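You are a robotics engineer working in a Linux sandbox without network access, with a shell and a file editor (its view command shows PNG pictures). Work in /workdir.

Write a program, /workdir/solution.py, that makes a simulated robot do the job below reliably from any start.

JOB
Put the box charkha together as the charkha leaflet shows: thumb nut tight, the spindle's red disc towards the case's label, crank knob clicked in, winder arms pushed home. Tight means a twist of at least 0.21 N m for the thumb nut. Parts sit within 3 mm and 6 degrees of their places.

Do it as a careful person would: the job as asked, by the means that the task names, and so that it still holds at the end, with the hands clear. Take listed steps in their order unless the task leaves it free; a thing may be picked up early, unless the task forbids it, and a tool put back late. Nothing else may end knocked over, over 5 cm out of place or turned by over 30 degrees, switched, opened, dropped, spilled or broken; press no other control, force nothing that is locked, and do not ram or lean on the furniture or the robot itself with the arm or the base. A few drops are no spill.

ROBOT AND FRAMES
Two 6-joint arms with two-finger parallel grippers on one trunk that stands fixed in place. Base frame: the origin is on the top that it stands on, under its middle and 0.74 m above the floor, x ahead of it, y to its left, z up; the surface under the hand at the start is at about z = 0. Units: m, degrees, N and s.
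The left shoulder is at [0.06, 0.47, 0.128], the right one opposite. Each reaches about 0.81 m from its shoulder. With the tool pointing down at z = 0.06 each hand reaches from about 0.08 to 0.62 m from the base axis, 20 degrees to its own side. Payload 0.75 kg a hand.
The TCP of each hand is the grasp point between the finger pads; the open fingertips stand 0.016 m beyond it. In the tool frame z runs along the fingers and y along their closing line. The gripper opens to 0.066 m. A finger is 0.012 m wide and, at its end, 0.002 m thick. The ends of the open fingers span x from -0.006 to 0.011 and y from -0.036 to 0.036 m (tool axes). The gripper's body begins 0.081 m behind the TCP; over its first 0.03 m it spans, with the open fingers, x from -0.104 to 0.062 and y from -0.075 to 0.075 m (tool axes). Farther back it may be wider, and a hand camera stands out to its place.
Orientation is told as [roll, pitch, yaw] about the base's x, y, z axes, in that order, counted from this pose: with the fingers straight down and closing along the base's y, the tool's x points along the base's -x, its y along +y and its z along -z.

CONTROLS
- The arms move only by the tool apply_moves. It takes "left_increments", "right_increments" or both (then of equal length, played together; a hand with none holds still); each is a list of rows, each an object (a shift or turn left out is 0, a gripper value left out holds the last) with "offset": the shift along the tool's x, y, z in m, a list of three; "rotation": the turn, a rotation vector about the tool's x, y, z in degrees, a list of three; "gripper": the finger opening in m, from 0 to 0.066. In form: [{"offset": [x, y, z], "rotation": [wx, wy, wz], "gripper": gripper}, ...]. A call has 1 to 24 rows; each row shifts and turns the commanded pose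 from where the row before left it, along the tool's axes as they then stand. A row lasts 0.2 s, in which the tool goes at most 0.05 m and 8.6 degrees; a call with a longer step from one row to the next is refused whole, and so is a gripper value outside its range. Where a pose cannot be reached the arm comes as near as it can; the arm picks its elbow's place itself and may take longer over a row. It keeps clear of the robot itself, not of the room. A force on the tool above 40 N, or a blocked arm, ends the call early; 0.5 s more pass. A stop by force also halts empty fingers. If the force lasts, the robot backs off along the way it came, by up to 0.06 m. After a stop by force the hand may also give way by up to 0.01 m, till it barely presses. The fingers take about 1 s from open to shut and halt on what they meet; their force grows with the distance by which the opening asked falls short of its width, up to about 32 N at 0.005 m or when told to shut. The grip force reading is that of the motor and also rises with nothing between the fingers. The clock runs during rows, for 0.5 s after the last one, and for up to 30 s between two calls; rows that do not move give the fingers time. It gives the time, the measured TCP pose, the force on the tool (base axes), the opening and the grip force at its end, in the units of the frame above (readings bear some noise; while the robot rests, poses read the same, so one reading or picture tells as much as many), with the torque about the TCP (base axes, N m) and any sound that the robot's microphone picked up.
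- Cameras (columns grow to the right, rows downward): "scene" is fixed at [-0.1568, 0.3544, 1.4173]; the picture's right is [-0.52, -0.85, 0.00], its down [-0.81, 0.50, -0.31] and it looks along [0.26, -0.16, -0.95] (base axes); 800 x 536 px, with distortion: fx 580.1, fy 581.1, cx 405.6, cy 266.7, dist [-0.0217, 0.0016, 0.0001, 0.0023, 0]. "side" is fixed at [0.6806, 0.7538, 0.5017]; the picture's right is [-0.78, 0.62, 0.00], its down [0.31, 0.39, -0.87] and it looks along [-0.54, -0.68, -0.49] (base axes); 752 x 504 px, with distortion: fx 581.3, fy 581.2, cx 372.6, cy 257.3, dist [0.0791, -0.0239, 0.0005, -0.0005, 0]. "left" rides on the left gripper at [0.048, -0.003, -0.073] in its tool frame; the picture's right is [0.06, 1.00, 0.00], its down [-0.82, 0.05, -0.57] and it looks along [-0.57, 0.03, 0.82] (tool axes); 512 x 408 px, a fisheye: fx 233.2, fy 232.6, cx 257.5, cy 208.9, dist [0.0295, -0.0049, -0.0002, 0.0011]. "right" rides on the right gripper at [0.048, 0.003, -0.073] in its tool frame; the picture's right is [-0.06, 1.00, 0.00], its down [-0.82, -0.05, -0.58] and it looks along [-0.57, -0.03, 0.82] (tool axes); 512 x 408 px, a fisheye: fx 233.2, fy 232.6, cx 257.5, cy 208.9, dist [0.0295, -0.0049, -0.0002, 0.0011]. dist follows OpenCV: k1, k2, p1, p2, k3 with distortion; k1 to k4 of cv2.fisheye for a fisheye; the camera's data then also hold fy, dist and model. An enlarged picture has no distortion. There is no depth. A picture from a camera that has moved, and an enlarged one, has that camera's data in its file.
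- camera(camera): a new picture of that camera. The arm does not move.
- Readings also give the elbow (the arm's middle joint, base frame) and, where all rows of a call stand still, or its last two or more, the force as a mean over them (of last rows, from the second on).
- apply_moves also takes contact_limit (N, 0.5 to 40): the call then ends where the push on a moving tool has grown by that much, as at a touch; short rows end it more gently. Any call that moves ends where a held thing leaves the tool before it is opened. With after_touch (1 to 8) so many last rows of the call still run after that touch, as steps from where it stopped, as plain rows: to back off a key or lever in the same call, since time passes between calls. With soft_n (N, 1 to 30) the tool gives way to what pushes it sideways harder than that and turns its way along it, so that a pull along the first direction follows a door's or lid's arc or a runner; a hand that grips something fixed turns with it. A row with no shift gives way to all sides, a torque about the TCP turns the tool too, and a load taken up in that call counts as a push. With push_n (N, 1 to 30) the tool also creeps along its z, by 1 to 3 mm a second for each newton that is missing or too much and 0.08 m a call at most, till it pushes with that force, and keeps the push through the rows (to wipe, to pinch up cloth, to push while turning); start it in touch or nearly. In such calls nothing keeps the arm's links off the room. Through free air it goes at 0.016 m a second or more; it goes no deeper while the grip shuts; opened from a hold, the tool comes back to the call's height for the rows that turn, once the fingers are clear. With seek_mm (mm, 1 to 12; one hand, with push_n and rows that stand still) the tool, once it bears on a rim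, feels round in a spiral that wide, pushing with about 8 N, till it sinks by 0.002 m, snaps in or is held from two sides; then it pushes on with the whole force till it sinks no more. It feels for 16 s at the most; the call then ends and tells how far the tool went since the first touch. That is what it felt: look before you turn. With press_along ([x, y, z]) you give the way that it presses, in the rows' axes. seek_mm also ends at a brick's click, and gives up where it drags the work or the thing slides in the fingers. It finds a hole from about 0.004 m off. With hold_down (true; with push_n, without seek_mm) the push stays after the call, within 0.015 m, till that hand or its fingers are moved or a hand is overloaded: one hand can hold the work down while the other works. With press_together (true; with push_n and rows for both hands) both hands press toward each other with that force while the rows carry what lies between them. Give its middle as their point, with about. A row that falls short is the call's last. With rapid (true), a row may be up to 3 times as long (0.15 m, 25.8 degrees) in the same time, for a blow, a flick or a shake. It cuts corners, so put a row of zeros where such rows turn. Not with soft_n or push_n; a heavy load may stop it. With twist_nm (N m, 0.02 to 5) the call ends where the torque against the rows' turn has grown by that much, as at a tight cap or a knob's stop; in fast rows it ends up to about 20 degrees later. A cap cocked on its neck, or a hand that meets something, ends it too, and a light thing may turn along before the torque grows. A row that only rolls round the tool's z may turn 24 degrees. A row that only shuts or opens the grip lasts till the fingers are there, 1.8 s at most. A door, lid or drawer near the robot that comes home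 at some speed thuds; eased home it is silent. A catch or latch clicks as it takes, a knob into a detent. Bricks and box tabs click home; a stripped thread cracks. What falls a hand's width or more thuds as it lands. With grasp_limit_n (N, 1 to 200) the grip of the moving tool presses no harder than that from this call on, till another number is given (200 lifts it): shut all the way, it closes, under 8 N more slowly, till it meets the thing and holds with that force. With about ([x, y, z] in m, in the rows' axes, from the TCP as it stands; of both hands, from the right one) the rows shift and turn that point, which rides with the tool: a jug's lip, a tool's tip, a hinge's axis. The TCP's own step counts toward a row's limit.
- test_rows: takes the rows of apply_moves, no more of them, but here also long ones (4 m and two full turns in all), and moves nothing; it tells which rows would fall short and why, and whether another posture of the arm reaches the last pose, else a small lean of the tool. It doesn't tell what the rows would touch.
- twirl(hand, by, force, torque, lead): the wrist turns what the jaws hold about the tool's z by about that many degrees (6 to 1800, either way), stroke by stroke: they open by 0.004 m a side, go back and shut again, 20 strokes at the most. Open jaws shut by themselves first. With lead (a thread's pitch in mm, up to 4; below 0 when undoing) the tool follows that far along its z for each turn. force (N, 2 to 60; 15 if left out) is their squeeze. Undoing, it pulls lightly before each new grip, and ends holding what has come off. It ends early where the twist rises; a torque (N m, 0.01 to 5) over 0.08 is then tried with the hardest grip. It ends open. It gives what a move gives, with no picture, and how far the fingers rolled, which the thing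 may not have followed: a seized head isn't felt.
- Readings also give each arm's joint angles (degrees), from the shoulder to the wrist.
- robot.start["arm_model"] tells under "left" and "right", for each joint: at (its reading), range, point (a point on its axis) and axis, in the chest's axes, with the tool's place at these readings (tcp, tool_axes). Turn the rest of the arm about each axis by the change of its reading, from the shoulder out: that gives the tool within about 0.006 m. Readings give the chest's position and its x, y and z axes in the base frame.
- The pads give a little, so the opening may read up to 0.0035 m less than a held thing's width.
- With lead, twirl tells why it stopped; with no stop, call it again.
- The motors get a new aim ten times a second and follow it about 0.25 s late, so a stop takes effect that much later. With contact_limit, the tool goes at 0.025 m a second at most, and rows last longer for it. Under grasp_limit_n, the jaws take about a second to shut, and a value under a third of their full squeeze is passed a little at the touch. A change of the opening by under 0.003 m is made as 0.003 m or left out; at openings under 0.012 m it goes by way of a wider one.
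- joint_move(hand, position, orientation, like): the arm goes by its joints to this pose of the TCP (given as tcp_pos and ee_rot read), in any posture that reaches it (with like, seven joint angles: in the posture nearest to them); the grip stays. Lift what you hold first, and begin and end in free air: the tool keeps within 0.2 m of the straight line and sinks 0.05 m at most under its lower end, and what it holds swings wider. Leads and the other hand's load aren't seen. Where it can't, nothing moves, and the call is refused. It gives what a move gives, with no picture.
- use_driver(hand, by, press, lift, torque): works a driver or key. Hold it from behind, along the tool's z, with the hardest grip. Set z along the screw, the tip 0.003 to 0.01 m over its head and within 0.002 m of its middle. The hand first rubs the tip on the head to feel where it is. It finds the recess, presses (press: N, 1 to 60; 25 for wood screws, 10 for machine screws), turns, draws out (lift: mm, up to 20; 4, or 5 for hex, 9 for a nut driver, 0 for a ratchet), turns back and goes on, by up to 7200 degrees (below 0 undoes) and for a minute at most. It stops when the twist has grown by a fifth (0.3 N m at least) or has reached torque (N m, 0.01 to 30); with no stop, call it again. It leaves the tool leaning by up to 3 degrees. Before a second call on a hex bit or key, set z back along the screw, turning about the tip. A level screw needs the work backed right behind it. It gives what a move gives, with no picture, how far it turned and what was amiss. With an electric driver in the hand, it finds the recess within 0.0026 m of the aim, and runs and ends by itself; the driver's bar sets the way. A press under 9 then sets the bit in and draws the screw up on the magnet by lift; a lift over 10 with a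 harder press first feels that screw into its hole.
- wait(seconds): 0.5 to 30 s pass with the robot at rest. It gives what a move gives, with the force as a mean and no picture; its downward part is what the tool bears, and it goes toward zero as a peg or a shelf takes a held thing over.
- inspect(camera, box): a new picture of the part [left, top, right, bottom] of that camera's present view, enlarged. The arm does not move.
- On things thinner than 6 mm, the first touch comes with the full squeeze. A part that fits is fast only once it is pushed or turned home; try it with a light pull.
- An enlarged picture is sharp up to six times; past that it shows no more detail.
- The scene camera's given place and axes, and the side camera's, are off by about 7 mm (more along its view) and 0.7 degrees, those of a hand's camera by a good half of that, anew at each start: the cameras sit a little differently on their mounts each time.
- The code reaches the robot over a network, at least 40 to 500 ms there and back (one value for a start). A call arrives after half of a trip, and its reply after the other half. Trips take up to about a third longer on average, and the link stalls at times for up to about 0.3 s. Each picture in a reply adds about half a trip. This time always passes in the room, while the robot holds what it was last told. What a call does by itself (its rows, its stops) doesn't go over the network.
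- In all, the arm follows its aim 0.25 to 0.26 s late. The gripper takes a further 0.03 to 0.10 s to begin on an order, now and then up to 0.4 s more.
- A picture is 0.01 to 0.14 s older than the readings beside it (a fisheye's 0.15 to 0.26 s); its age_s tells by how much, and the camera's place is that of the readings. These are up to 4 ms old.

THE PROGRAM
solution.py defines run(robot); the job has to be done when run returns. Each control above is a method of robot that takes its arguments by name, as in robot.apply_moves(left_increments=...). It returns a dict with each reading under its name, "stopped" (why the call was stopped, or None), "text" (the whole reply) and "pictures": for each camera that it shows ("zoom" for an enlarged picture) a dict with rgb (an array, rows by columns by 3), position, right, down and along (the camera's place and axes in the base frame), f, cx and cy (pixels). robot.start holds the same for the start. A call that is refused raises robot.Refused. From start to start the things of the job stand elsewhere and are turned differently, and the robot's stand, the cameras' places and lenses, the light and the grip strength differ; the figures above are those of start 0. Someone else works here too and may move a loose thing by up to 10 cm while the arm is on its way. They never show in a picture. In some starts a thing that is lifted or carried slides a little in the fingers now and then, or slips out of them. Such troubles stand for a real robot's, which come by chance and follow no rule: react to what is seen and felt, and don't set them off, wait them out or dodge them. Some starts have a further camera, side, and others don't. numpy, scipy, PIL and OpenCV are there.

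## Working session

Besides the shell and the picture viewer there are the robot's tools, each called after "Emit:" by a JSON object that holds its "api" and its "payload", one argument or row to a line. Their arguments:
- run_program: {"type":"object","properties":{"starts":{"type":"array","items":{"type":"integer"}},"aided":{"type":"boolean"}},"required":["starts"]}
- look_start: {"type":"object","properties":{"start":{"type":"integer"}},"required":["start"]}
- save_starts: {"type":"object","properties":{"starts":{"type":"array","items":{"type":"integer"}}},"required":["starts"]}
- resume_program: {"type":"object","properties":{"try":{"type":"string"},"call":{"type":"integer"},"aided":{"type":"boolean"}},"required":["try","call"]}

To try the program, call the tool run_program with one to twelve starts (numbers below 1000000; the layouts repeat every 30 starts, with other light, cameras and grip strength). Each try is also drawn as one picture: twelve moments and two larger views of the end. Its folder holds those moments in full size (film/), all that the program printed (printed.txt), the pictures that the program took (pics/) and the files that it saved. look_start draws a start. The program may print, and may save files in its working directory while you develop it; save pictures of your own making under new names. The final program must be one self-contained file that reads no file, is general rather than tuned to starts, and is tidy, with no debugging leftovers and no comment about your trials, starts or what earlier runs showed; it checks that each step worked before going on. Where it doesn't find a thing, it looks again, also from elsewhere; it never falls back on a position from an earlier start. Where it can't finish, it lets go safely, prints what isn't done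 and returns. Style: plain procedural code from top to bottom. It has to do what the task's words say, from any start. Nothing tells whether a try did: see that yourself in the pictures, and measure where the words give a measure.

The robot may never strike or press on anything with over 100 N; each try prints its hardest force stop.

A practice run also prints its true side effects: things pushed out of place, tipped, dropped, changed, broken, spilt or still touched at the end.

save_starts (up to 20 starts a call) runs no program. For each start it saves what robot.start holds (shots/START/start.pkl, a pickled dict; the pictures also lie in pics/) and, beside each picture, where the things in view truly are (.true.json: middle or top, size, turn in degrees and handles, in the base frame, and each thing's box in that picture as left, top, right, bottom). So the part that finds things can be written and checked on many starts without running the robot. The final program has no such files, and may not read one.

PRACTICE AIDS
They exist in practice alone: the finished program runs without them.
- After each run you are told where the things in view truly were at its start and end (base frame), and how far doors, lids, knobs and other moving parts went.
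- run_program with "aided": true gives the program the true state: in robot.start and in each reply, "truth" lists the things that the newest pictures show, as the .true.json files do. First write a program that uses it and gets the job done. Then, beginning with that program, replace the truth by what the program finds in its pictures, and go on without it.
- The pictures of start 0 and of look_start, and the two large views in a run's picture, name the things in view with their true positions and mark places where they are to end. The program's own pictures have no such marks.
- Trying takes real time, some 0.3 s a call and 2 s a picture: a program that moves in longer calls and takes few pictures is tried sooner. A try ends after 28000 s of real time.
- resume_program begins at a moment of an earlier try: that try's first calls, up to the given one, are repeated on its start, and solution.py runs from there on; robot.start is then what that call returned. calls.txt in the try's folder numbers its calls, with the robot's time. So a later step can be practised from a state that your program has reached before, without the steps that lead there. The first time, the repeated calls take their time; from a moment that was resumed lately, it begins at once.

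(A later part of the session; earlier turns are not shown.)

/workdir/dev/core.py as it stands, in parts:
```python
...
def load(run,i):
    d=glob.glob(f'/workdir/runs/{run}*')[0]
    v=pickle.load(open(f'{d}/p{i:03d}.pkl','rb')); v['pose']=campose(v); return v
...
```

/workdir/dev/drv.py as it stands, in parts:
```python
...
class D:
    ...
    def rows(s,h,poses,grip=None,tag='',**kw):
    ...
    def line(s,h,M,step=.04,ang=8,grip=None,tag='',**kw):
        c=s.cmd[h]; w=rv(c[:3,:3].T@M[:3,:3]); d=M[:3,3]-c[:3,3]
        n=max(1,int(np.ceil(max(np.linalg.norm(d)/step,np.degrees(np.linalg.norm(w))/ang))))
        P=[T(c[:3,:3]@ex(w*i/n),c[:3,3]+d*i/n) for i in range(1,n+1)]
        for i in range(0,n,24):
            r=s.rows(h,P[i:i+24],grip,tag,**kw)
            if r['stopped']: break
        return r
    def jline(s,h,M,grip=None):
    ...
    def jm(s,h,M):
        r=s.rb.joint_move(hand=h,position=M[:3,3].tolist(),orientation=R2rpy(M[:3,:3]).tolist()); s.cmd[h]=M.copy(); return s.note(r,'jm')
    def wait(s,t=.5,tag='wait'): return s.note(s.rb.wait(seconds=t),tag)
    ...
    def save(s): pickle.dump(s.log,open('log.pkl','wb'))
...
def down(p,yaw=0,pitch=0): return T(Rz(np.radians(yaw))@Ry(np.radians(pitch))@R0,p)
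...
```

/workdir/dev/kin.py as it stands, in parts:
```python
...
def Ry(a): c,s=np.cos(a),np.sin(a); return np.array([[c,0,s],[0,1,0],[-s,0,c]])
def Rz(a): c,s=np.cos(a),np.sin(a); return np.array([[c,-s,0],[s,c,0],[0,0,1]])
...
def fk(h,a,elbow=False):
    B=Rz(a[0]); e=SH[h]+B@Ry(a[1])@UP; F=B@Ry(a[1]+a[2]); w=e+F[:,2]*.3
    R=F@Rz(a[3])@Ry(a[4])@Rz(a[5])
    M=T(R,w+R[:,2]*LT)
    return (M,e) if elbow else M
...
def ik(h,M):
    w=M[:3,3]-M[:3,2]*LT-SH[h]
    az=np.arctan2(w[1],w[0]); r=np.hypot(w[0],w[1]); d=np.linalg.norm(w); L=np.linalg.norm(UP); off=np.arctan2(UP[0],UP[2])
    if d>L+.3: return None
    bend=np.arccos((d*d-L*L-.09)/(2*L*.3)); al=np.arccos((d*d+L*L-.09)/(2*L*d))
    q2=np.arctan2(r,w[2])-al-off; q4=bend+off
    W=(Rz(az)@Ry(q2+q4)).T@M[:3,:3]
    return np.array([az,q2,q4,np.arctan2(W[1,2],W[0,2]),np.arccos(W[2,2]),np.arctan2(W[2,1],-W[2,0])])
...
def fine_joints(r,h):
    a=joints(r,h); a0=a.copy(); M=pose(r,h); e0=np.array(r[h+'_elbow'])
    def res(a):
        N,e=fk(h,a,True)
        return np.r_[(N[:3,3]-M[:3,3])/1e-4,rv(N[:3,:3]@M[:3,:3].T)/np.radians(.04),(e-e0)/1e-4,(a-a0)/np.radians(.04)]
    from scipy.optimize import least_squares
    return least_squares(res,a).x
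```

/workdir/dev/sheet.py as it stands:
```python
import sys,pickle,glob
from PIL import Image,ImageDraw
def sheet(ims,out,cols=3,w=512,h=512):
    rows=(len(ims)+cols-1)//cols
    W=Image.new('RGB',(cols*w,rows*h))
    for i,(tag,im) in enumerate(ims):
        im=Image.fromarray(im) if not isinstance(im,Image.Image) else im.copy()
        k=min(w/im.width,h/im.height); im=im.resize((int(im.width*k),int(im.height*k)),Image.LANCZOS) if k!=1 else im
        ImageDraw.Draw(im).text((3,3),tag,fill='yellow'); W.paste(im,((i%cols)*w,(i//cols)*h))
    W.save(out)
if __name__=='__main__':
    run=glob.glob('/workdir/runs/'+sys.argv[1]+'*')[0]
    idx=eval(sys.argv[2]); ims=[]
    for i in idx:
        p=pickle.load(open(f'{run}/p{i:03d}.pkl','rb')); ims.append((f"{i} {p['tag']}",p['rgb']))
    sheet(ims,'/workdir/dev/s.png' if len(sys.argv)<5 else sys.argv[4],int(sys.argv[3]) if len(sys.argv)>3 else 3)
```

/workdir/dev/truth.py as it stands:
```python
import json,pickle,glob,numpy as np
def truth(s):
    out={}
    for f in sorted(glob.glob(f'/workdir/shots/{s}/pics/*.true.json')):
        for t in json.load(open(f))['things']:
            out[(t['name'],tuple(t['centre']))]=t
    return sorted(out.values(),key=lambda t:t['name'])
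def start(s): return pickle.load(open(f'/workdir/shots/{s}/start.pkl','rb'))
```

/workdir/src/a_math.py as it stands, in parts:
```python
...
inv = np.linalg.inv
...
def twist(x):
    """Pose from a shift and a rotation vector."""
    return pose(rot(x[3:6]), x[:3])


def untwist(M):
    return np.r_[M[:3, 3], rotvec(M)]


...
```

```bash
cd /workdir/dev; cat > em3.py <<'E'
from core import *
np.set_printoptions(precision=2,suppress=True,linewidth=190)
D=pickle.load(open('casefits2.pkl','rb'))
for s,h in ((5,'right'),(3,'left'),(0,'right')):
    L=[d for d in D if d['s']==s and d['h']==h]
    for d in L:
        d['a']=kin.fine_joints(d['read'],h); d['Li']=np.linalg.cholesky(inv(d['cov']+np.diag([.0001]*3+[.0005]*3)**2)).T
    n=len(L)
    def errs(x):
        o,m,b,pl=x[:6],x[6:12],x[12:18],x[18:].reshape(n,6)
        out=[]
        for d,p in zip(L,pl):
            Tt=twist(b)@kin.fk(h,d['a']+o+p)@twist(m)
            Kmeas=inv(d['pose'])@d['M']
            Kp=inv(Tt@d['mt'])@d['W']
            out.append(d['Li']@untwist(inv(Kmeas)@Kp))
        return np.concatenate(out)
    pr=np.r_[[.05]*6,[.001]*3,[.004]*3,[.005]*3,[.005]*3,np.tile([.002,.002,.002,.01,.005,.005],n)]
    r=least_squares(lambda y:np.r_[errs(y*pr),y],np.zeros(len(pr))); x=r.x*pr
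    print(s,h,'chi',np.sqrt(np.mean(errs(x)**2)),np.degrees(x[:6]),x[6:9]*1e3,np.degrees(x[9:12]),x[12:15]*1e3,np.degrees(x[15:18]))
    prev=L[0]['a']
    for d,p in zip(L,x[18:].reshape(n,6)):
        a=d['a']; F=kin.Rz(a[0])@kin.Ry(a[1]+a[2]); M=kin.fk(h,a); com=M[:3,:3]@[.01,0,.08]
        tq=np.cross(com,[0,0,-9.8])
        print(np.degrees(a).round(0),np.degrees(p),'mv',np.sign(a-prev).astype(int),'tq4 %.2f tq5 %.2f tq6 %.2f'%(tq@F[:,2],tq@(F@kin.Rz(a[3]))[:,1],tq@M[:3,2])); prev=a
E
timeout 550 python3 em3.py
```

```text
5 right chi 0.9549005490742336 [ 1.46 -0.03 -0.29 -3.77 -3.81 -0.73] [-0.01  0.02  0.56] [-0.06  0.1  -0.  ] [-12.93   4.11  -4.08] [ 0.1   0.19 -0.32]
[69. 15. 81. -6. 64. 28.] [ 0.17 -0.05  0.09 -0.24 -0.01  0.3 ] mv [0 0 0 0 0 0] tq4 0.03 tq5 0.18 tq6 -0.01
[ 64.  19.  76.  -5.  92. -28.] [ 0.06  0.08  0.01 -0.07 -0.14  0.09] mv [-1  1 -1  1  1 -1] tq4 0.12 tq5 -0.18 tq6 0.00
[ 60.  36.  52.   5.  93. -58.] [ 0.02  0.04 -0.05 -0.12  0.09 -0.21] mv [-1  1 -1  1  1 -1] tq4 0.02 tq5 -0.06 tq6 -0.01
[ 74.  38.  43. -15.  90. -88.] [-0.04  0.03  0.03  0.13  0.01  0.04] mv [ 1  1 -1 -1 -1 -1] tq4 0.29 tq5 0.13 tq6 0.02
[66. 25. 73. -7. 74. 77.] [-0.14  0.15 -0.26  0.35  0.06 -0.25] mv [-1 -1  1  1 -1  1] tq4 -0.00 tq5 0.09 tq6 -0.01
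[ 77.  41.  48. -16.  85.  63.] [ 0.04 -0.   -0.    0.1   0.09  0.13] mv [ 1  1 -1 -1  1 -1] tq4 0.13 tq5 0.04 tq6 0.00
[ 63.  13.  77.  -9.  90. -39.] [-0.   -0.02  0.02 -0.11 -0.06  0.05] mv [-1 -1  1  1  1 -1] tq4 0.18 tq5 -0.08 tq6 0.01
[ 71.  41.  44. -14.  99.  72.] [ 0.07 -0.03  0.03 -0.    0.01  0.14] mv [ 1  1 -1 -1  1  1] tq4 0.09 tq5 -0.08 tq6 0.01
[ 77.  37.  54. -17.  82.  70.] [ 0.1  -0.03  0.14 -0.11  0.03  0.19] mv [ 1 -1  1 -1 -1 -1] tq4 0.14 tq5 0.05 tq6 0.00
[57. 15. 77.  0. 86. 24.] [-0.02  0.04 -0.01 -0.02 -0.12  0.04] mv [-1 -1  1  1  1 -1] tq4 -0.05 tq5 -0.06 tq6 -0.00
[  41.   23.   75.   20.   83. -108.] [ 0.   -0.04 -0.01 -0.33  0.04 -0.01] mv [-1  1 -1  1 -1 -1] tq4 -0.17 tq5 0.00 tq6 0.01
[ 49.  10.  81.   1.  87. -56.] [-0.03  0.02  0.03  0.05 -0.02  0.  ] mv [ 1 -1  1 -1  1  1] tq4 0.06 tq5 -0.03 tq6 0.00
[ 61.  28.  68. -11.  98. -58.] [-0.02  0.09  0.02 -0.05 -0.1  -0.03] mv [ 1  1 -1 -1  1 -1] tq4 0.22 tq5 -0.23 tq6 -0.01
[ 71.  27.  74. -18.  79.  70.] [ 0.14  0.02 -0.06 -0.07  0.08  0.17] mv [ 1 -1  1 -1 -1  1] tq4 0.15 tq5 -0.04 tq6 0.01
[ 55.  35.  60.   8. 104.  36.] [ 0.07  0.02  0.07 -0.24 -0.11  0.17] mv [-1  1 -1  1  1 -1] tq4 -0.16 tq5 -0.33 tq6 0.01
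[ 60.  36.  42.   8. 106. 131.] [ 0.    0.07  0.03 -0.15 -0.02 -0.02] mv [ 1  1 -1 -1  1  1] tq4 -0.17 tq5 0.02 tq6 0.01
[35. 11. 96. 28. 76. 80.] [-0.01 -0.06  0.05 -0.19 -0.03 -0.1 ] mv [-1 -1  1  1 -1 -1] tq4 -0.42 tq5 -0.08 tq6 -0.00
[ 47.   2. 110.  14.  54. -57.] [-0.01 -0.1   0.03  0.    0.06 -0.18] mv [ 1 -1  1 -1 -1 -1] tq4 -0.07 tq5 0.12 tq6 0.01
[73. 35. 52. -9. 80. 46.] [-0.45 -0.3  -0.22  1.27  0.2  -0.72] mv [ 1  1 -1 -1  1  1] tq4 0.05 tq5 0.12 tq6 -0.01
[ 64.  14.  73.  -4.  90. 118.] [-0.01  0.05  0.01 -0.13 -0.08 -0.03] mv [-1 -1  1  1  1  1] tq4 -0.03 tq5 0.10 tq6 -0.01
[ 59.  32.  63.  -6. 101. 112.] [ 0.11  0.02  0.06 -0.15 -0.05  0.23] mv [-1  1 -1 -1  1 -1] tq4 -0.01 tq5 -0.18 tq6 0.02
[ 51.  17.  78.   6.  91. -77.] [-0.04 -0.   -0.   -0.07  0.04 -0.01] mv [-1 -1  1  1 -1 -1] tq4 0.01 tq5 -0.10 tq6 -0.01
3 left chi 0.5186396761389096 [ 1.19 -0.32  0.09 -4.15  0.87  1.06] [0.44 0.1  0.38] [ 0.24 -0.04  0.01] [ 3.7   4.4  -2.67] [ 0.    0.12 -0.07]
[-54.   2.  96.  -6.  81. -25.] [ 0.04 -0.02 -0.01 -0.18  0.01  0.01] mv [0 0 0 0 0 0] tq4 0.13 tq5 -0.07 tq6 0.01
[-43.  -4. 114. -13.  66.   7.] [-0.05 -0.01 -0.    0.08  0.06  0.  ] mv [ 1 -1  1 -1 -1  1] tq4 0.14 tq5 -0.05 tq6 0.02
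[-41.  17.  74. -19.  91.  80.] [-0.04  0.01 -0.04  0.06  0.02  0.04] mv [ 1  1 -1 -1  1  1] tq4 0.17 tq5 -0.04 tq6 0.01
[-46.  -2. 114. -20.  60. -93.] [-0.03  0.05  0.03 -0.07  0.01  0.13] mv [-1 -1  1 -1 -1 -1] tq4 0.30 tq5 0.08 tq6 0.01
[-58.   1.  94.  -9.  86. -21.] [-0.03 -0.04  0.01 -0.06  0.01  0.01] mv [-1  1 -1  1  1  1] tq4 0.16 tq5 -0.10 tq6 0.01
[-77.  34.  55.  14.  91. -72.] [ 0.14 -0.05  0.01 -0.1   0.    0.03] mv [-1  1 -1  1  1 -1] tq4 -0.09 tq5 -0.03 tq6 -0.01
[-48.   4.  84.  -4.  96.  60.] [-0.    0.07  0.01  0.    0.   -0.  ] mv [ 1 -1  1 -1  1  1] tq4 -0.03 tq5 -0.09 tq6 0.01
[-60.  54.  23.  -8. 124. 114.] [-0.05 -0.05 -0.04 -0.02 -0.1  -0.16] mv [-1  1 -1 -1  1  1] tq4 0.01 tq5 -0.24 tq6 0.03
[-52.  47.  26. -23. 122. -51.] [ 0.04  0.06  0.02 -0.11 -0.06  0.06] mv [ 1 -1  1 -1 -1 -1] tq4 0.30 tq5 -0.23 tq6 0.01
[-48.  25.  77.   4. 107.  -9.] [-0.06  0.05  0.03 -0.07 -0.08  0.06] mv [ 1 -1  1  1 -1  1] tq4 -0.04 tq5 -0.46 tq6 -0.01
[-38.   7. 102. -17.  76.  48.] [ 0.05  0.05  0.04 -0.05  0.09  0.05] mv [ 1 -1  1 -1 -1  1] tq4 0.14 tq5 -0.13 tq6 0.02
[-47.  14.  95.   7.  87. -70.] [-0.05  0.03  0.03 -0.11  0.03  0.01] mv [-1  1 -1  1  1 -1] tq4 -0.01 tq5 -0.24 tq6 -0.03
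[-42.  18.  62.  -9. 112.  32.] [ 0.01 -0.07 -0.03  0.06  0.09 -0.01] mv [ 1  1 -1 -1  1  1] tq4 0.06 tq5 -0.23 tq6 0.02
[-61.  43.  36.   2. 124.  32.] [-0.07  0.06  0.05 -0.04 -0.11 -0.21] mv [-1  1 -1  1  1  1] tq4 -0.07 tq5 -0.38 tq6 0.02
[-43. -18. 107.  -2.  84.  24.] [-0.01 -0.04 -0.02 -0.01  0.04 -0.  ] mv [ 1 -1  1 -1 -1 -1] tq4 -0.01 tq5 0.00 tq6 -0.00
[-57.  46.  21. -19. 121. -38.] [-0.01  0.1   0.05 -0.   -0.13 -0.03] mv [-1  1 -1 -1  1 -1] tq4 0.24 tq5 -0.17 tq6 0.02
[-57.  50.  14. -19. 124. -28.] [ 0.09  0.04  0.01 -0.17 -0.11  0.02] mv [ 1  1 -1 -1  1  1] tq4 0.22 tq5 -0.17 tq6 0.02
[-58.  43.  34. -17. 112. -26.] [-0.07  0.06  0.03  0.16 -0.06  0.  ] mv [-1 -1  1  1 -1  1] tq4 0.24 tq5 -0.21 tq6 0.02
[-41.  20.  78. -35.  83.  43.] [ 0.03 -0.08 -0.08  0.09  0.15 -0.04] mv [ 1 -1  1 -1 -1  1] tq4 0.40 tq5 -0.09 tq6 0.04
[-45.  52.  25. -34. 112.  22.] [ 0.01 -0.16 -0.05  0.28  0.08 -0.09] mv [-1  1 -1  1  1 -1] tq4 0.35 tq5 -0.15 tq6 0.05
[ -42.   33.   61.  -36.   81. -148.] [ 0.    0.04 -0.01 -0.05  0.04  0.16] mv [ 1 -1  1 -1 -1 -1] tq4 0.49 tq5 0.11 tq6 -0.05
[-31.  28.  65. -39. 100.  50.] [ 0.05 -0.11 -0.04  0.15  0.03 -0.03] mv [ 1 -1  1 -1  1  1] tq4 0.41 tq5 -0.20 tq6 0.05
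0 right chi 0.47786309667539223 [-1.08  0.28 -0.94  3.32  4.17  0.72] [ 0.21 -0.   -0.33] [-0.23 -0.14  0.  ] [ 8.47 -5.48 -3.69] [0.3  0.17 0.2 ]
[66. 27. 71. -0. 78. 58.] [ 0.08 -0.03  0.   -0.18  0.   -0.  ] mv [0 0 0 0 0 0] tq4 -0.08 tq5 0.00 tq6 -0.01
[ 77.  -5. 100. -16.  80. -68.] [ 0.01  0.12  0.06 -0.01 -0.09 -0.07] mv [ 1 -1  1 -1  1 -1] tq4 0.30 tq5 0.03 tq6 0.02
[66. 37. 48.  6. 81. -1.] [-0.07 -0.02 -0.01  0.11  0.05  0.  ] mv [-1  1 -1  1  1  1] tq4 -0.08 tq5 0.09 tq6 -0.01
[ 74.   0.  94. -10.  84.  -3.] [-0.02  0.09  0.08 -0.01 -0.16 -0.06] mv [ 1 -1  1 -1  1 -1] tq4 0.15 tq5 -0.07 tq6 0.02
[ 75.  17.  81. -12.  84.  90.] [ 0.03  0.04  0.02 -0.15  0.07 -0.01] mv [ 1  1 -1 -1 -1  1] tq4 0.07 tq5 -0.04 tq6 0.00
[62. 25. 54. 13. 97. 90.] [-0.03  0.04  0.02 -0.03 -0.11 -0.01] mv [-1  1 -1  1  1  1] tq4 -0.26 tq5 0.05 tq6 -0.01
[65. 13. 79.  3. 83. 68.] [-0.04  0.   -0.1   0.11  0.15 -0.04] mv [ 1 -1  1 -1 -1 -1] tq4 -0.14 tq5 0.03 tq6 -0.01
[ 70.  27.  70.  -8. 107. -30.] [ 0.01  0.01 -0.    0.02  0.07  0.02] mv [ 1  1 -1 -1  1 -1] tq4 0.15 tq5 -0.39 tq6 -0.01
[ 48.  -2. 113.  17.  61. -45.] [-0.02 -0.02  0.01  0.1   0.09 -0.01] mv [-1 -1  1  1 -1 -1] tq4 -0.14 tq5 0.03 tq6 -0.01
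[56. 37. 53. 18. 97. 73.] [ 0.03 -0.04 -0.01 -0.01 -0.01  0.11] mv [ 1  1 -1  1  1  1] tq4 -0.33 tq5 -0.13 tq6 0.00
[ 77.  27.  75. -17.  79.  99.] [-0.04 -0.01  0.03 -0.12  0.06 -0.05] mv [ 1 -1  1 -1 -1  1] tq4 0.13 tq5 -0.01 tq6 -0.00
[ 66.  29.  66.   4.  87. -74.] [ 0.07 -0.04 -0.03 -0.09  0.1   0.05] mv [-1  1 -1  1  1 -1] tq4 0.04 tq5 -0.06 tq6 -0.01
[ 64.  38.  47.   1.  97. -74.] [ 0.05 -0.04 -0.01 -0.08  0.01  0.19] mv [-1  1 -1 -1  1  1] tq4 0.08 tq5 -0.06 tq6 -0.00
[ 60.  19.  71.  10.  83. 115.] [ 0.02  0.04  0.02 -0.06 -0.02 -0.02] mv [-1 -1  1  1 -1  1] tq4 -0.22 tq5 0.13 tq6 -0.00
[69. 33. 46.  8. 95. 41.] [ 0.   -0.06  0.01  0.01  0.02  0.01] mv [ 1  1 -1 -1  1 -1] tq4 -0.17 tq5 0.01 tq6 -0.02
[68. 12. 87.  7. 59. 14.] [ 0.02  0.06  0.01  0.08 -0.1  -0.14] mv [-1 -1  1 -1 -1 -1] tq4 -0.11 tq5 0.20 tq6 -0.02
[ 59.  43.  32.  14.  99. -27.] [ 0.06  0.03  0.02  0.02 -0.11  0.18] mv [-1  1 -1  1  1 -1] tq4 -0.14 tq5 0.00 tq6 -0.02
[59. 16. 76. 14. 89. 81.] [-0.01  0.03  0.02  0.   -0.11 -0.02] mv [ 1 -1  1  1 -1  1] tq4 -0.29 tq5 -0.03 tq6 -0.00
[61. 19. 76.  5. 95. 51.] [-0.13 -0.09 -0.1   0.24  0.08  0.01] mv [ 1  1 -1 -1  1 -1] tq4 -0.14 tq5 -0.20 tq6 0.01
[ 51.   2. 104.  17.  63. -37.] [-0.04 -0.04  0.04  0.18  0.07 -0.17] mv [-1 -1  1  1 -1 -1] tq4 -0.15 tq5 0.06 tq6 -0.01
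[ 61.  23.  75.   3.  85. 112.] [ 0.   -0.08 -0.06  0.08  0.08  0.04] mv [ 1  1 -1 -1  1  1] tq4 -0.13 tq5 0.00 tq6 0.01
[ 63.  43.  33.  18. 102. 107.] [ 0.02 -0.01 -0.01 -0.07 -0.09  0.02] mv [ 1  1 -1  1  1 -1] tq4 -0.31 tq5 0.07 tq6 0.00
```

```bash
cd /workdir/dev; cat > fr1.py <<'E'
from core import *
np.set_printoptions(precision=2,suppress=True,linewidth=190)
for s in (0,5):
  L=pickle.load(open(f'/workdir/runs/007_start{s}/log.pkl','rb'))
  for h in ('left',):
    prev=None;pc=None;n=0
    for tag,r,cmd in L:
        c=kin.ik(h,cmd[h]); a=kin.fine_joints(r,h)
        if pc is not None and (np.abs(c-pc).max()>1e-6 or (tag=='wait' and moved)) and n<45:
            print(s,h,'%4s'%tag,np.degrees(a).round(0),'mv',np.degrees(c-pc).round(1),'lag',np.degrees(c-a)); n+=1
        moved=pc is not None and np.abs(c-pc).max()>1e-6
        pc=c
E
python3 fr1.py
```

```text
0 left   jm [-49. -11. 109.   0.  84. -10.] mv [-12.3  -4.6  20.5  -0.1 -17.   27.6] lag [-0.27 -1.14  0.1  -0.02 -0.36  0.32]
0 left wait [-49. -12. 109.   0.  83.  -9.] mv [0. 0. 0. 0. 0. 0.] lag [-0.25 -0.98 -0.14 -0.04 -0.    0.14]
0 left      [-67.   0. 109.   8.  65. -42.] mv [-18.2  12.8  -1.5   8.8 -18.7 -32.8] lag [-0.05 -0.24 -1.05  0.37  0.13 -0.41]
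0 left      [-67.   2. 110.   9.  61. -42.] mv [ 0.   1.5  2.8  0.3 -4.3 -0.8] lag [-0.12 -0.3   0.03  0.32 -0.07 -0.43]
0 left wait [-67.   2. 111.   9.  60. -42.] mv [0. 0. 0. 0. 0. 0.] lag [-0.11 -0.39 -0.09  0.3   0.08 -0.4 ]
0 left      [-67.   2. 109.   9.  64. -42.] mv [ 0.  -1.5 -2.8 -0.3  4.3  0.8] lag [-0.02 -1.49 -1.07  0.08  0.54  0.19]
0 left      [-57.  17.  77.  -1.  95.  30.] mv [ 11.   16.3 -31.9 -10.4  30.   72.7] lag [ 0.23 -0.49 -0.86 -0.21 -0.01  0.38]
0 left      [-46.  21.  79. -23.  85. -98.] mv [  10.2    3.8    3.   -21.7   -9.5 -128.8] lag [ 0.24 -0.34 -0.37 -0.31  0.16 -0.48]
0 left      [-60.   5.  89.  -3.  95. -62.] mv [-13.9 -17.2  10.4  21.1  10.2  36.9] lag [-0.38 -1.58  0.13  0.39  0.23  0.35]
0 left      [-60.  18.  76. -12.  88. -15.] mv [ -0.1  15.1 -14.9 -10.   -7.2  46.3] lag [-0.21 -0.22 -1.37 -0.33  0.08  0.47]
0 left      [-67.  18.  77.   1.  82.  70.] mv [-7.5 -2.1  2.  13.1 -6.1 85.1] lag [-0.32 -1.66 -0.24  0.26 -0.03  0.28]
0 left      [-59.  -6. 116.  -1.  66. -43.] mv [   8.6  -23.8   39.8   -2.   -16.  -113.4] lag [ 0.36 -1.47  0.21 -0.14 -0.23 -0.53]
0 left      [-59.  -6. 119.  -1.  62. -43.] mv [ 0.   1.5  2.9 -0.  -4.4  0.1] lag [ 0.25 -0.5   0.31 -0.15 -0.29 -0.24]
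0 left wait [-59.  -6. 119.  -1.  62. -43.] mv [0. 0. 0. 0. 0. 0.] lag [ 0.29 -0.58  0.22 -0.15 -0.19 -0.22]
0 left      [-59.  -7. 117.  -1.  66. -43.] mv [ 0.  -1.5 -2.9  0.   4.4 -0.1] lag [ 0.3  -1.17 -0.85 -0.08 -0.   -0.26]
0 left      [-73.   5.  94.  10.  88. -70.] mv [-13.8  13.2 -23.3  11.5  22.2 -27.3] lag [ 0.02  0.01 -1.24  0.48  0.06 -0.39]
0 left      [-43.   3. 105. -21.  68. 101.] mv [ 29.6  -3.7  11.8 -31.7 -20.5 171.8] lag [ 0.11 -1.37  0.05 -0.36 -0.27  0.47]
0 left      [-46.   3.  89.  -5.  98.  92.] mv [ -2.5   0.  -16.7  16.2  30.6  -9.8] lag [-0.17 -1.35 -0.9   0.18  0.36 -0.21]
0 left      [-59.   6. 100.  -4.  79. -81.] mv [ -13.4    4.    12.2    1.2  -20.1 -172.4] lag [-0.11 -0.48  0.25  0.04 -0.22 -0.28]
0 left      [-59.   7. 102.  -4.  75. -81.] mv [ 0.   1.   2.2 -0.1 -3.2  0.2] lag [ 0.04 -0.28  0.06 -0.06 -0.19  0.17]
0 left wait [-59.   7. 102.  -4.  75. -81.] mv [0. 0. 0. 0. 0. 0.] lag [ 0.08 -0.39  0.12 -0.08 -0.23  0.15]
0 left      [-59.   7. 101.  -4.  78. -81.] mv [ 0.  -1.  -2.2  0.1  3.2 -0.2] lag [ 0.12 -1.36 -1.02 -0.    0.24  0.06]
0 left      [-52. -12. 122.  -9.  59.  53.] mv [  7.5 -18.6  22.2  -5.  -19.1 134.1] lag [ 0.17 -1.09  0.   -0.01 -0.03  0.26]
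0 left      [-52. -12. 124.  -9.  57.  53.] mv [-0.   0.8  1.5 -0.2 -2.2  0.4] lag [ 0.15 -0.29  0.04 -0.01 -0.23  0.27]
0 left wait [-52. -12. 124.  -9.  57.  53.] mv [0. 0. 0. 0. 0. 0.] lag [ 0.14 -0.34 -0.    0.02 -0.12  0.1 ]
0 left      [-52. -12. 123.  -9.  59.  53.] mv [ 0.  -0.8 -1.5  0.2  2.2 -0.4] lag [ 0.15 -1.1  -1.    0.22  0.27 -0.34]
0 left      [-77.   6. 101.  17.  72. -85.] mv [ -30.3   23.   -27.1   32.4   16.2 -167.9] lag [ -5.52   3.81  -5.65   6.1    3.01 -30.19]
0 left      [-60.  26.  73.  -5.  95. -62.] mv [ 21.4   5.7 -12.5 -28.8   6.7  30.8] lag [ -0.65  -9.72  10.13  -0.66 -12.81 -21.65]
0 left      [-60.  23.  64.  12. 111.  97.] mv [ -1.7  -6.   -4.9  13.6  20.6 154.3] lag [ -2.27 -13.42  13.96  -3.76  -8.02 -26.73]
0 left      [-51.  39.  56. -17. 103. 134.] mv [ 13.6  12.1   1.2 -28.4 -21.2  50.6] lag [  2.4  -17.48  22.95  -3.18 -21.92 -13.06]
0 left      [-51.  39.  58. -17. 101. 135.] mv [ 0.   0.5  1.7 -0.1 -2.1  0.8] lag [  2.35 -17.02  22.75  -3.05 -21.48 -13.09]
0 left wait [-51.  39.  58. -17. 101. 135.] mv [0. 0. 0. 0. 0. 0.] lag [  2.31 -17.02  22.43  -3.05 -21.33 -13.21]
0 left      [-51.  39.  56. -17. 103. 135.] mv [ 0.  -0.5 -1.7  0.1  2.1 -0.8] lag [  2.33 -17.57  22.64  -2.95 -21.45 -13.74]
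0 left      [-67.  16.  90.  10.  88.  43.] mv [ -22.   -10.3   13.8   29.3    1.9 -105.5] lag [ -3.8   -4.64   3.05  -0.84  -4.55 -27.3 ]
0 left      [-67.  16.  92.  10.  86.  42.] mv [ 0.   0.6  1.4  0.  -2.  -0.3] lag [ -3.82  -4.05   2.64  -0.91  -4.64 -27.22]
0 left wait [-67.  16.  92.  10.  86.  42.] mv [0. 0. 0. 0. 0. 0.] lag [ -3.8   -4.05   2.55  -0.92  -4.55 -27.2 ]
0 left      [-67.  16.  91.  10.  88.  42.] mv [ 0.  -0.6 -1.4 -0.   2.   0.3] lag [ -3.79  -4.38   1.8   -0.9   -4.27 -26.9 ]
0 left      [-58.  22.  74.   7.  98. 100.] mv [10.7 -1.2 -6.7 -3.8  5.3 59.4] lag [ -1.66 -11.27  12.19  -2.08  -8.76 -24.55]
0 left      [-63.  25.  74. -16.  81.  89.] mv [ -3.7   6.9  -3.9 -17.2 -23.7  -7.3] lag [ -1.05  -7.83   8.36   4.57 -16.12 -20.91]
0 left      [-56.   0. 101.   9.  81.  19.] mv [ -2.  -26.9  30.1  24.   10.9 -83.9] lag [-10.2  -10.    10.84   2.77  -5.2  -35.08]
0 left      [-58.   4. 103.  11.  78.  55.] mv [-0.7  6.4 -0.6 -0.  -3.2 38.9] lag [ -8.75  -6.85   8.6    1.4   -5.32 -31.99]
0 left      [-58.   4. 104.  11.  78.  55.] mv [ 0.   0.2  0.3  0.  -0.5 -0.1] lag [ -8.73  -6.69   8.35   1.45  -5.23 -32.39]
0 left wait [-58.   4. 104.  11.  78.  55.] mv [0. 0. 0. 0. 0. 0.] lag [ -8.73  -6.71   8.33   1.46  -5.21 -32.38]
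0 left      [-58.   4. 104.  11.  78.  55.] mv [ 0.  -0.2 -0.3 -0.   0.5  0.1] lag [ -8.76  -6.88   7.94   1.41  -4.99 -32.28]
0 left      [-61.  20.  75.  -1.  88.  88.] mv [  2.6  13.8 -27.   -9.7   4.2  40.9] lag [ -2.68  -9.13   9.49   3.74 -10.64 -24.54]
5 left   jm [-49. -12. 109.  -0.  83. -10.] mv [ -0.4  -9.   31.5   0.1 -23.5  39.5] lag [-0.22 -0.87 -0.22  0.09 -0.01  0.44]
5 left wait [-49. -12. 109.  -0.  83. -10.] mv [0. 0. 0. 0. 0. 0.] lag [-0.21 -0.85 -0.31  0.09  0.1   0.35]
5 left      [-58.  23.  68.  -1.  85.  77.] mv [ -9.1  35.2 -41.9  -1.6   1.7  87.1] lag [-0.24 -0.4  -0.87 -0.21 -0.23  0.62]
5 left      [-55.  10.  97.  10.  79.  36.] mv [  3.3 -14.4  30.1  11.5  -5.9 -42.8] lag [ 0.22 -1.66  0.16  0.27 -0.2  -0.72]
5 left      [-55.  10.  99.  10.  77.  35.] mv [-0.   0.8  1.9  0.1 -2.7 -0.5] lag [ 0.16 -0.76  0.1   0.25 -0.29 -0.7 ]
5 left wait [-55.  10.  99.  10.  77.  35.] mv [0. 0. 0. 0. 0. 0.] lag [ 0.15 -0.75 -0.    0.24 -0.21 -0.7 ]
5 left      [-55.  10.  98.  10.  79.  35.] mv [ 0.  -0.8 -1.9 -0.1  2.7  0.5] lag [ 0.2  -1.58 -0.97  0.11  0.18 -0.16]
5 left      [-45.  19.  84.   0.  94.  41.] mv [ 10.4  11.2 -15.3  -9.9  15.3   6.6] lag [ 0.32 -0.01 -1.53 -0.42  0.67  0.42]
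5 left      [-45.  20.  83.   0.  93.  41.] mv [ 0.   0.3  0.9 -0.  -1.2 -0. ] lag [ 0.3  -0.28 -0.3  -0.07  0.13  0.22]
5 left wait [-45.  20.  83.   0.  93.  41.] mv [0. 0. 0. 0. 0. 0.] lag [ 0.29 -0.28 -0.35 -0.07  0.17  0.22]
5 left      [-45.  20.  83.   0.  94.  41.] mv [ 0.  -0.3 -0.9  0.   1.2  0. ] lag [ 0.29 -0.57 -1.12 -0.07  0.3   0.24]
5 left      [-48.  18.  71.  -4.  94.  57.] mv [ -3.7  -2.5 -12.5  -4.1   0.2  15.3] lag [-0.33 -1.45 -1.48 -0.16  0.3   0.38]
5 left      [-57.  34.  59.  -3. 100. -34.] mv [ -8.5  17.  -12.2   1.4   6.1 -90.9] lag [-0.22 -0.12 -1.48 -0.06  0.41 -0.24]
5 left      [-59.  13.  81.  12.  99.  86.] mv [ -2.7 -22.2  23.5  15.   -1.8 120. ] lag [-0.39 -1.69  0.04  0.26 -0.04  0.47]
5 left      [-53.  18.  81.  -4.  92. -93.] mv [   6.4    6.2   -0.8  -16.7   -7.3 -179.5] lag [ 0.24 -0.54 -0.85 -0.09 -0.13 -0.62]
5 left      [ -53.   19.   81.   -5.   91. -108.] mv [  0.5   0.5  -0.1  -1.4  -0.6 -15. ] lag [ 0.3  -0.45 -0.89 -0.23 -0.13 -0.54]
5 left      [-53.  17.  77.  -6.  86. -77.] mv [-1.2 -2.7 -4.  -0.  -5.2 31.6] lag [-0.13 -1.66 -1.06 -0.18  0.05  0.67]
5 left      [-36.  -5.  96.  -8.  95.  11.] mv [ 18.4 -21.6  20.1  -2.8   9.   87.9] lag [ 0.38 -1.32  0.02 -0.23  0.    0.56]
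5 left      [-46.  -1. 109.  -5.  71. 113.] mv [-10.9   4.5  12.9   3.1 -23.5 101.9] lag [-0.25 -0.23 -0.13 -0.04 -0.11  0.29]
5 left      [-46.   0. 112.  -5.  67. 113.] mv [-0.   1.7  3.3 -0.2 -5.   0.5] lag [-0.25 -0.11  0.01 -0.2  -0.38  0.44]
5 left wait [-46.   0. 112.  -5.  67. 113.] mv [0. 0. 0. 0. 0. 0.] lag [-0.17 -0.18 -0.13 -0.2  -0.19  0.47]
5 left      [-46.  -0. 110.  -5.  71. 113.] mv [ 0.  -1.7 -3.3  0.2  5.  -0.5] lag [-0.17 -1.16 -1.   -0.03  0.15 -0.04]
5 left      [-42.   9.  99. -14.  69.  67.] mv [  4.9   9.7 -11.2  -8.6  -2.  -46.2] lag [ 0.42 -0.28 -1.03 -0.48 -0.06 -0.25]
5 left      [-46.   3. 105.  -2.  78. -23.] mv [ -4.5  -6.3   7.2  11.8   8.3 -90. ] lag [-0.12 -1.18 -0.33  0.12  0.19 -0.51]
5 left      [-46.   6. 111.  -2.  68. -23.] mv [-0.   3.6  6.  -0.1 -9.6  0.4] lag [-0.15 -0.03 -0.15  0.01 -0.23 -0.09]
5 left wait [-46.   6. 111.  -2.  68. -23.] mv [0. 0. 0. 0. 0. 0.] lag [-0.16 -0.06 -0.21  0.01 -0.08 -0.1 ]
5 left      [-46.   3. 106.  -2.  77. -23.] mv [ 0.  -3.6 -6.   0.1  9.6 -0.4] lag [-0.13 -1.15 -1.11  0.12  0.34 -0.39]
5 left      [-64.  24.  74.  10.  89. -91.] mv [-18.5  22.  -31.2  12.1  11.1 -68. ] lag [-0.14 -0.49 -0.8   0.21 -0.08 -0.42]
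5 left      [-45.  28.  55.  -8. 115. -36.] mv [ 19.7   4.1 -20.  -18.3  26.7  56.2] lag [ 0.23 -0.21 -1.32 -0.33  0.54  0.63]
5 left      [-68.   6.  94.   4.  66. -26.] mv [-23.2 -23.8  40.7  12.6 -50.2   9.8] lag [-0.   -1.53  0.06  0.01 -0.52  0.46]
5 left      [-53.  -3. 104.  -7.  66.   0.] mv [ 15.   -8.1   9.6 -11.9   1.3  26.3] lag [ 0.57 -1.23 -0.13 -0.72  0.24  0.87]
5 left      [-40.  10.  94. -21.  82. -49.] mv [ 13.   13.7 -10.5 -13.9  15.8 -49.9] lag [ 0.4  -0.3  -0.78 -0.45 -0.03 -0.26]
5 left      [ -61.    8.  100.   13.   86. -107.] mv [-21.5  -2.6   6.9  35.1   4.2 -59.3] lag [-0.37 -1.32  0.09  0.53  0.17 -0.64]
5 left      [ -61.    8.  102.   13.   85. -108.] mv [ 0.   0.6  1.3  0.  -1.9 -0.5] lag [-0.26 -0.57 -0.06  0.34  0.01 -0.43]
5 left wait [ -61.    8.  102.   13.   85. -108.] mv [0. 0. 0. 0. 0. 0.] lag [-0.24 -0.58 -0.25  0.35  0.15 -0.39]
5 left      [ -61.    8.  101.   13.   86. -108.] mv [ 0.  -0.6 -1.3 -0.   1.9  0.5] lag [-0.17 -1.12 -1.08  0.26  0.39  0.07]
5 left      [ -69.   16.   87.   11.   80. -123.] mv [ -8.3   8.4 -14.3  -2.3  -6.5 -15.6] lag [-0.01 -0.26 -0.96 -0.04 -0.17 -0.38]
5 left      [ -68.   34.   57.    5.   98. -127.] mv [  1.6  18.8 -30.7  -6.   18.4  -3.2] lag [ 0.29 -0.13 -1.56 -0.19  0.44 -0.35]
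5 left      [-50.  22.  77.   8. 105.   6.] mv [ 18.5 -13.9  21.6   2.7   6.9 133.2] lag [ 0.46 -1.65 -0.02  0.02  0.19  0.71]
5 left      [-74.  25.  72.  21.  87.  69.] mv [-24.4   4.8  -5.7  13.  -18.3  62.9] lag [-0.01 -0.31 -1.09  0.16 -0.13  0.55]
5 left      [-74.  26.  71.  21.  88.  69.] mv [ 0.  -0.1 -0.9 -0.   0.9  0.4] lag [ 0.03 -0.55 -0.94  0.06  0.02  0.47]
5 left      [-26. -27. 112.   0.  96. -25.] mv [ 48.4 -53.   42.1 -20.8   7.4 -95. ] lag [ 0.69 -0.96  0.29 -0.38 -0.2  -0.2 ]
```

```bash
cd /workdir/runs/007_start0; sed -n 1,5p calls.txt | cut -c1-300; grep -n -v -E "camera|inspect|wait" calls.txt | sed -n 25,34p | cut -c1-400; cat printed.txt; cd /workdir/dev; python3 -c "
import pickle,numpy as np
L=pickle.load(open('/workdir/runs/007_start0/log.pkl','rb'))
for i,(t,r,c) in enumerate(L[30:55]): print(i+30,t,r['time_s'],r['stopped'],r['left_tcp_pos'],c['left'][:3,3].round(4),[k for k in r if not k.startswith(('left','right'))])
"
```

```text
1 2.2 s joint_move
2 3.4 s joint_move
3 4.5 s wait
4 5.3 s apply_moves
5 6.5 s wait
56:56 55.1 s apply_moves
59:59 60.8 s apply_moves
60:60 61.6 s apply_moves
64:64 64.3 s apply_moves
65:65 65.1 s apply_moves
68:68 71.5 s apply_moves
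69:69 72.3 s apply_moves
73:73 74.5 s apply_moves
74:74 78.4 s apply_moves
75:75 79.2 s apply_moves
case [0.25 0.03] 1798291443.3849843
1798291885.8432755
30 wait 45.9 None [0.2384, 0.0464, 0.1743] [0.2368 0.0462 0.1888] ['stopped', 'time_s', 'chest position', 'chest axes']
31  49.9 None [0.2211, 0.1903, 0.1328] [0.2222 0.1915 0.14  ] ['stopped', 'time_s', 'chest position', 'chest axes']
32  50.8 None [0.2217, 0.1905, 0.1165] [0.2222 0.1915 0.1179] ['stopped', 'time_s', 'chest position', 'chest axes']
33 wait 51.9 None [0.2214, 0.1906, 0.1157] [0.2222 0.1915 0.1179] ['stopped', 'time_s', 'chest position', 'chest axes']
34  53.0 None [0.2187, 0.1944, 0.1289] [0.2222 0.1915 0.14  ] ['stopped', 'time_s', 'chest position', 'chest axes']
35  54.3 None [0.1975, 0.1386, 0.1763] [0.2007 0.1343 0.1825] ['stopped', 'time_s', 'chest position', 'chest axes']
36  55.1 None [0.1983, 0.1377, 0.177] [0.2007 0.1343 0.1825] ['stopped', 'time_s', 'chest position', 'chest axes']
37 wait 56.2 None [0.1983, 0.1376, 0.1772] [0.2007 0.1343 0.1825] ['stopped', 'time_s', 'chest position', 'chest axes']
38  60.8 None [0.2907, 0.1609, 0.1456] [0.2908 0.1604 0.1549] ['stopped', 'time_s', 'chest position', 'chest axes']
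39  61.6 None [0.2907, 0.1605, 0.1451] [0.2908 0.1604 0.1549] ['stopped', 'time_s', 'chest position', 'chest axes']
40 wait 62.7 None [0.2906, 0.1606, 0.1451] [0.2908 0.1604 0.1549] ['stopped', 'time_s', 'chest position', 'chest axes']
41  64.3 None [0.2852, 0.2134, 0.2184] [0.2847 0.2135 0.2307] ['stopped', 'time_s', 'chest position', 'chest axes']
42  65.1 None [0.2854, 0.2143, 0.219] [0.2847 0.2135 0.2307] ['stopped', 'time_s', 'chest position', 'chest axes']
43 wait 66.2 None [0.2854, 0.2142, 0.2193] [0.2847 0.2135 0.2307] ['stopped', 'time_s', 'chest position', 'chest axes']
44  71.5 None [0.2352, 0.1508, 0.1383] [0.2345 0.1509 0.14  ] ['stopped', 'time_s', 'chest position', 'chest axes']
45  72.3 None [0.2342, 0.1511, 0.1208] [0.2345 0.1509 0.1224] ['stopped', 'time_s', 'chest position', 'chest axes']
46 wait 73.4 None [0.2341, 0.1511, 0.1206] [0.2345 0.1509 0.1224] ['stopped', 'time_s', 'chest position', 'chest axes']
47  74.5 None [0.2316, 0.1543, 0.1267] [0.2345 0.1509 0.14  ] ['stopped', 'time_s', 'chest position', 'chest axes']
48  78.4 None [0.2328, 0.2062, 0.1339] [0.2335 0.2067 0.14  ] ['stopped', 'time_s', 'chest position', 'chest axes']
49  79.2 None [0.2323, 0.2067, 0.1277] [0.2335 0.2067 0.1292] ['stopped', 'time_s', 'chest position', 'chest axes']
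50 wait 80.3 None [0.2325, 0.2065, 0.1272] [0.2335 0.2067 0.1292] ['stopped', 'time_s', 'chest position', 'chest axes']
51  81.3 None [0.2298, 0.2091, 0.1287] [0.2335 0.2067 0.14  ] ['stopped', 'time_s', 'chest position', 'chest axes']
52  85.1 None [0.2043, 0.1104, 0.1396] [0.1916 0.0818 0.1493] ['stopped', 'time_s', 'chest position', 'chest axes']
53  86.0 None [0.2043, 0.1103, 0.1397] [0.1916 0.0818 0.1493] ['stopped', 'time_s', 'chest position', 'chest axes']
54 wait 87.1 None [0.2043, 0.1101, 0.1398] [0.1916 0.0818 0.1493] ['stopped', 'time_s', 'chest position', 'chest axes']
```

```bash
cd /workdir
cat > solution.py <<'E'
import sys; sys.path.insert(0,'/workdir/dev')
from drv import *
def run(robot):
    d=D(robot); h='left'
    d.jm('right',down([.25,-.35,.25]))
    M=down([.25,.12,.15],-30)
    r=d.jm(h,M); print(r['text'])
    a0=ik(h,M)
    for j in range(6):
        seq=np.r_[np.arange(0,1.61,.2),np.arange(1.4,-1.61,-.2),np.arange(-1.4,.01,.2)] if j in(1,2,5) else np.r_[np.arange(0,.81,.1),np.arange(.7,-.81,-.1),np.arange(-.7,.01,.1)]
        for v in seq:
            a=a0.copy(); a[j]+=np.radians(v); d.rows(h,[fk(h,a)],tag=f'ramp{j}')
    for k in range(4): d.wait(2,'creep')
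    rng=np.random.default_rng(1)
    dl=np.radians([.25,.65,.6,.25,.25,.45])
    for k in range(16):
        M=down([rng.uniform(.15,.33),rng.uniform(-.03,.35),rng.uniform(.14,.2)],rng.uniform(-90,30)); a=ik(h,M)
        if a is None: continue
        d.jline(h,M)
        d.rows(h,[fk(h,a+dl*s) for s in (2,2,-1.6,-1.6,1.3,1.3,-1,-1,.7,.7,-.4,-.4,0)],tag='dith'); d.wait(2,'dithw')
    M=down([.22,.3,.08],-30); d.jline(h,M); 
    r=d.line(h,down([.22,.3,-.0],-30),step=.01,contact_limit=4,tag='touch'); print(r['text'])
    r=d.wait(1); print(r['text'])
    r=d.line(h,T(p=[0,0,.02])@d.cmd[h],tag='up'); print(r['text'])
    r=d.rows(h,[d.cmd[h]]*10,push_n=5,tag='push'); print(r['text'])
    r=d.wait(1); print(r['text'])
    r=d.line(h,T(p=[0,0,.1])@d.cmd[h],tag='up'); print(r['text'])
    d.jm(h,down([.25,.2,.15],-30))
    r=d.line(h,down([.17,.06,.15],130),tag='self'); print(r['text'])
    d.jm(h,down([.25,.2,.2],-30))
    r=d.line(h,down([.6,.1,.3],-30),tag='far'); print(r['text'])
    d.save()
E
cd dev; python3 -c "
from truth import *
for s in range(30):
    T=truth(s); print(s,[t['name'] for t in T if np.hypot(t['centre'][0]-.22,t['centre'][1]-.3)<.1])
" | head -30
```

```text
0 ['winder arm']
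1 []
2 ['winder arm']
3 ['winder arm', 'winder hub']
4 ['spindle holder', 'winder arm']
5 ['winder arm']
6 []
7 []
8 ['winder arm', 'winder arm']
9 ['winder arm']
10 ['winder arm']
11 ['winder arm', 'winder arm']
12 ['winder arm']
13 ['winder arm']
14 ['winder arm', 'winder arm']
15 ['winder arm']
16 ['winder arm']
17 ['winder arm', 'winder hub']
18 ['winder arm']
19 []
20 ['spindle holder', 'winder arm']
21 ['winder arm']
22 []
23 ['winder arm', 'winder arm']
24 ['winder arm']
25 ['winder hub']
26 ['winder arm', 'winder arm']
27 ['winder arm', 'winder arm']
28 ['winder arm']
29 ['winder arm']
```

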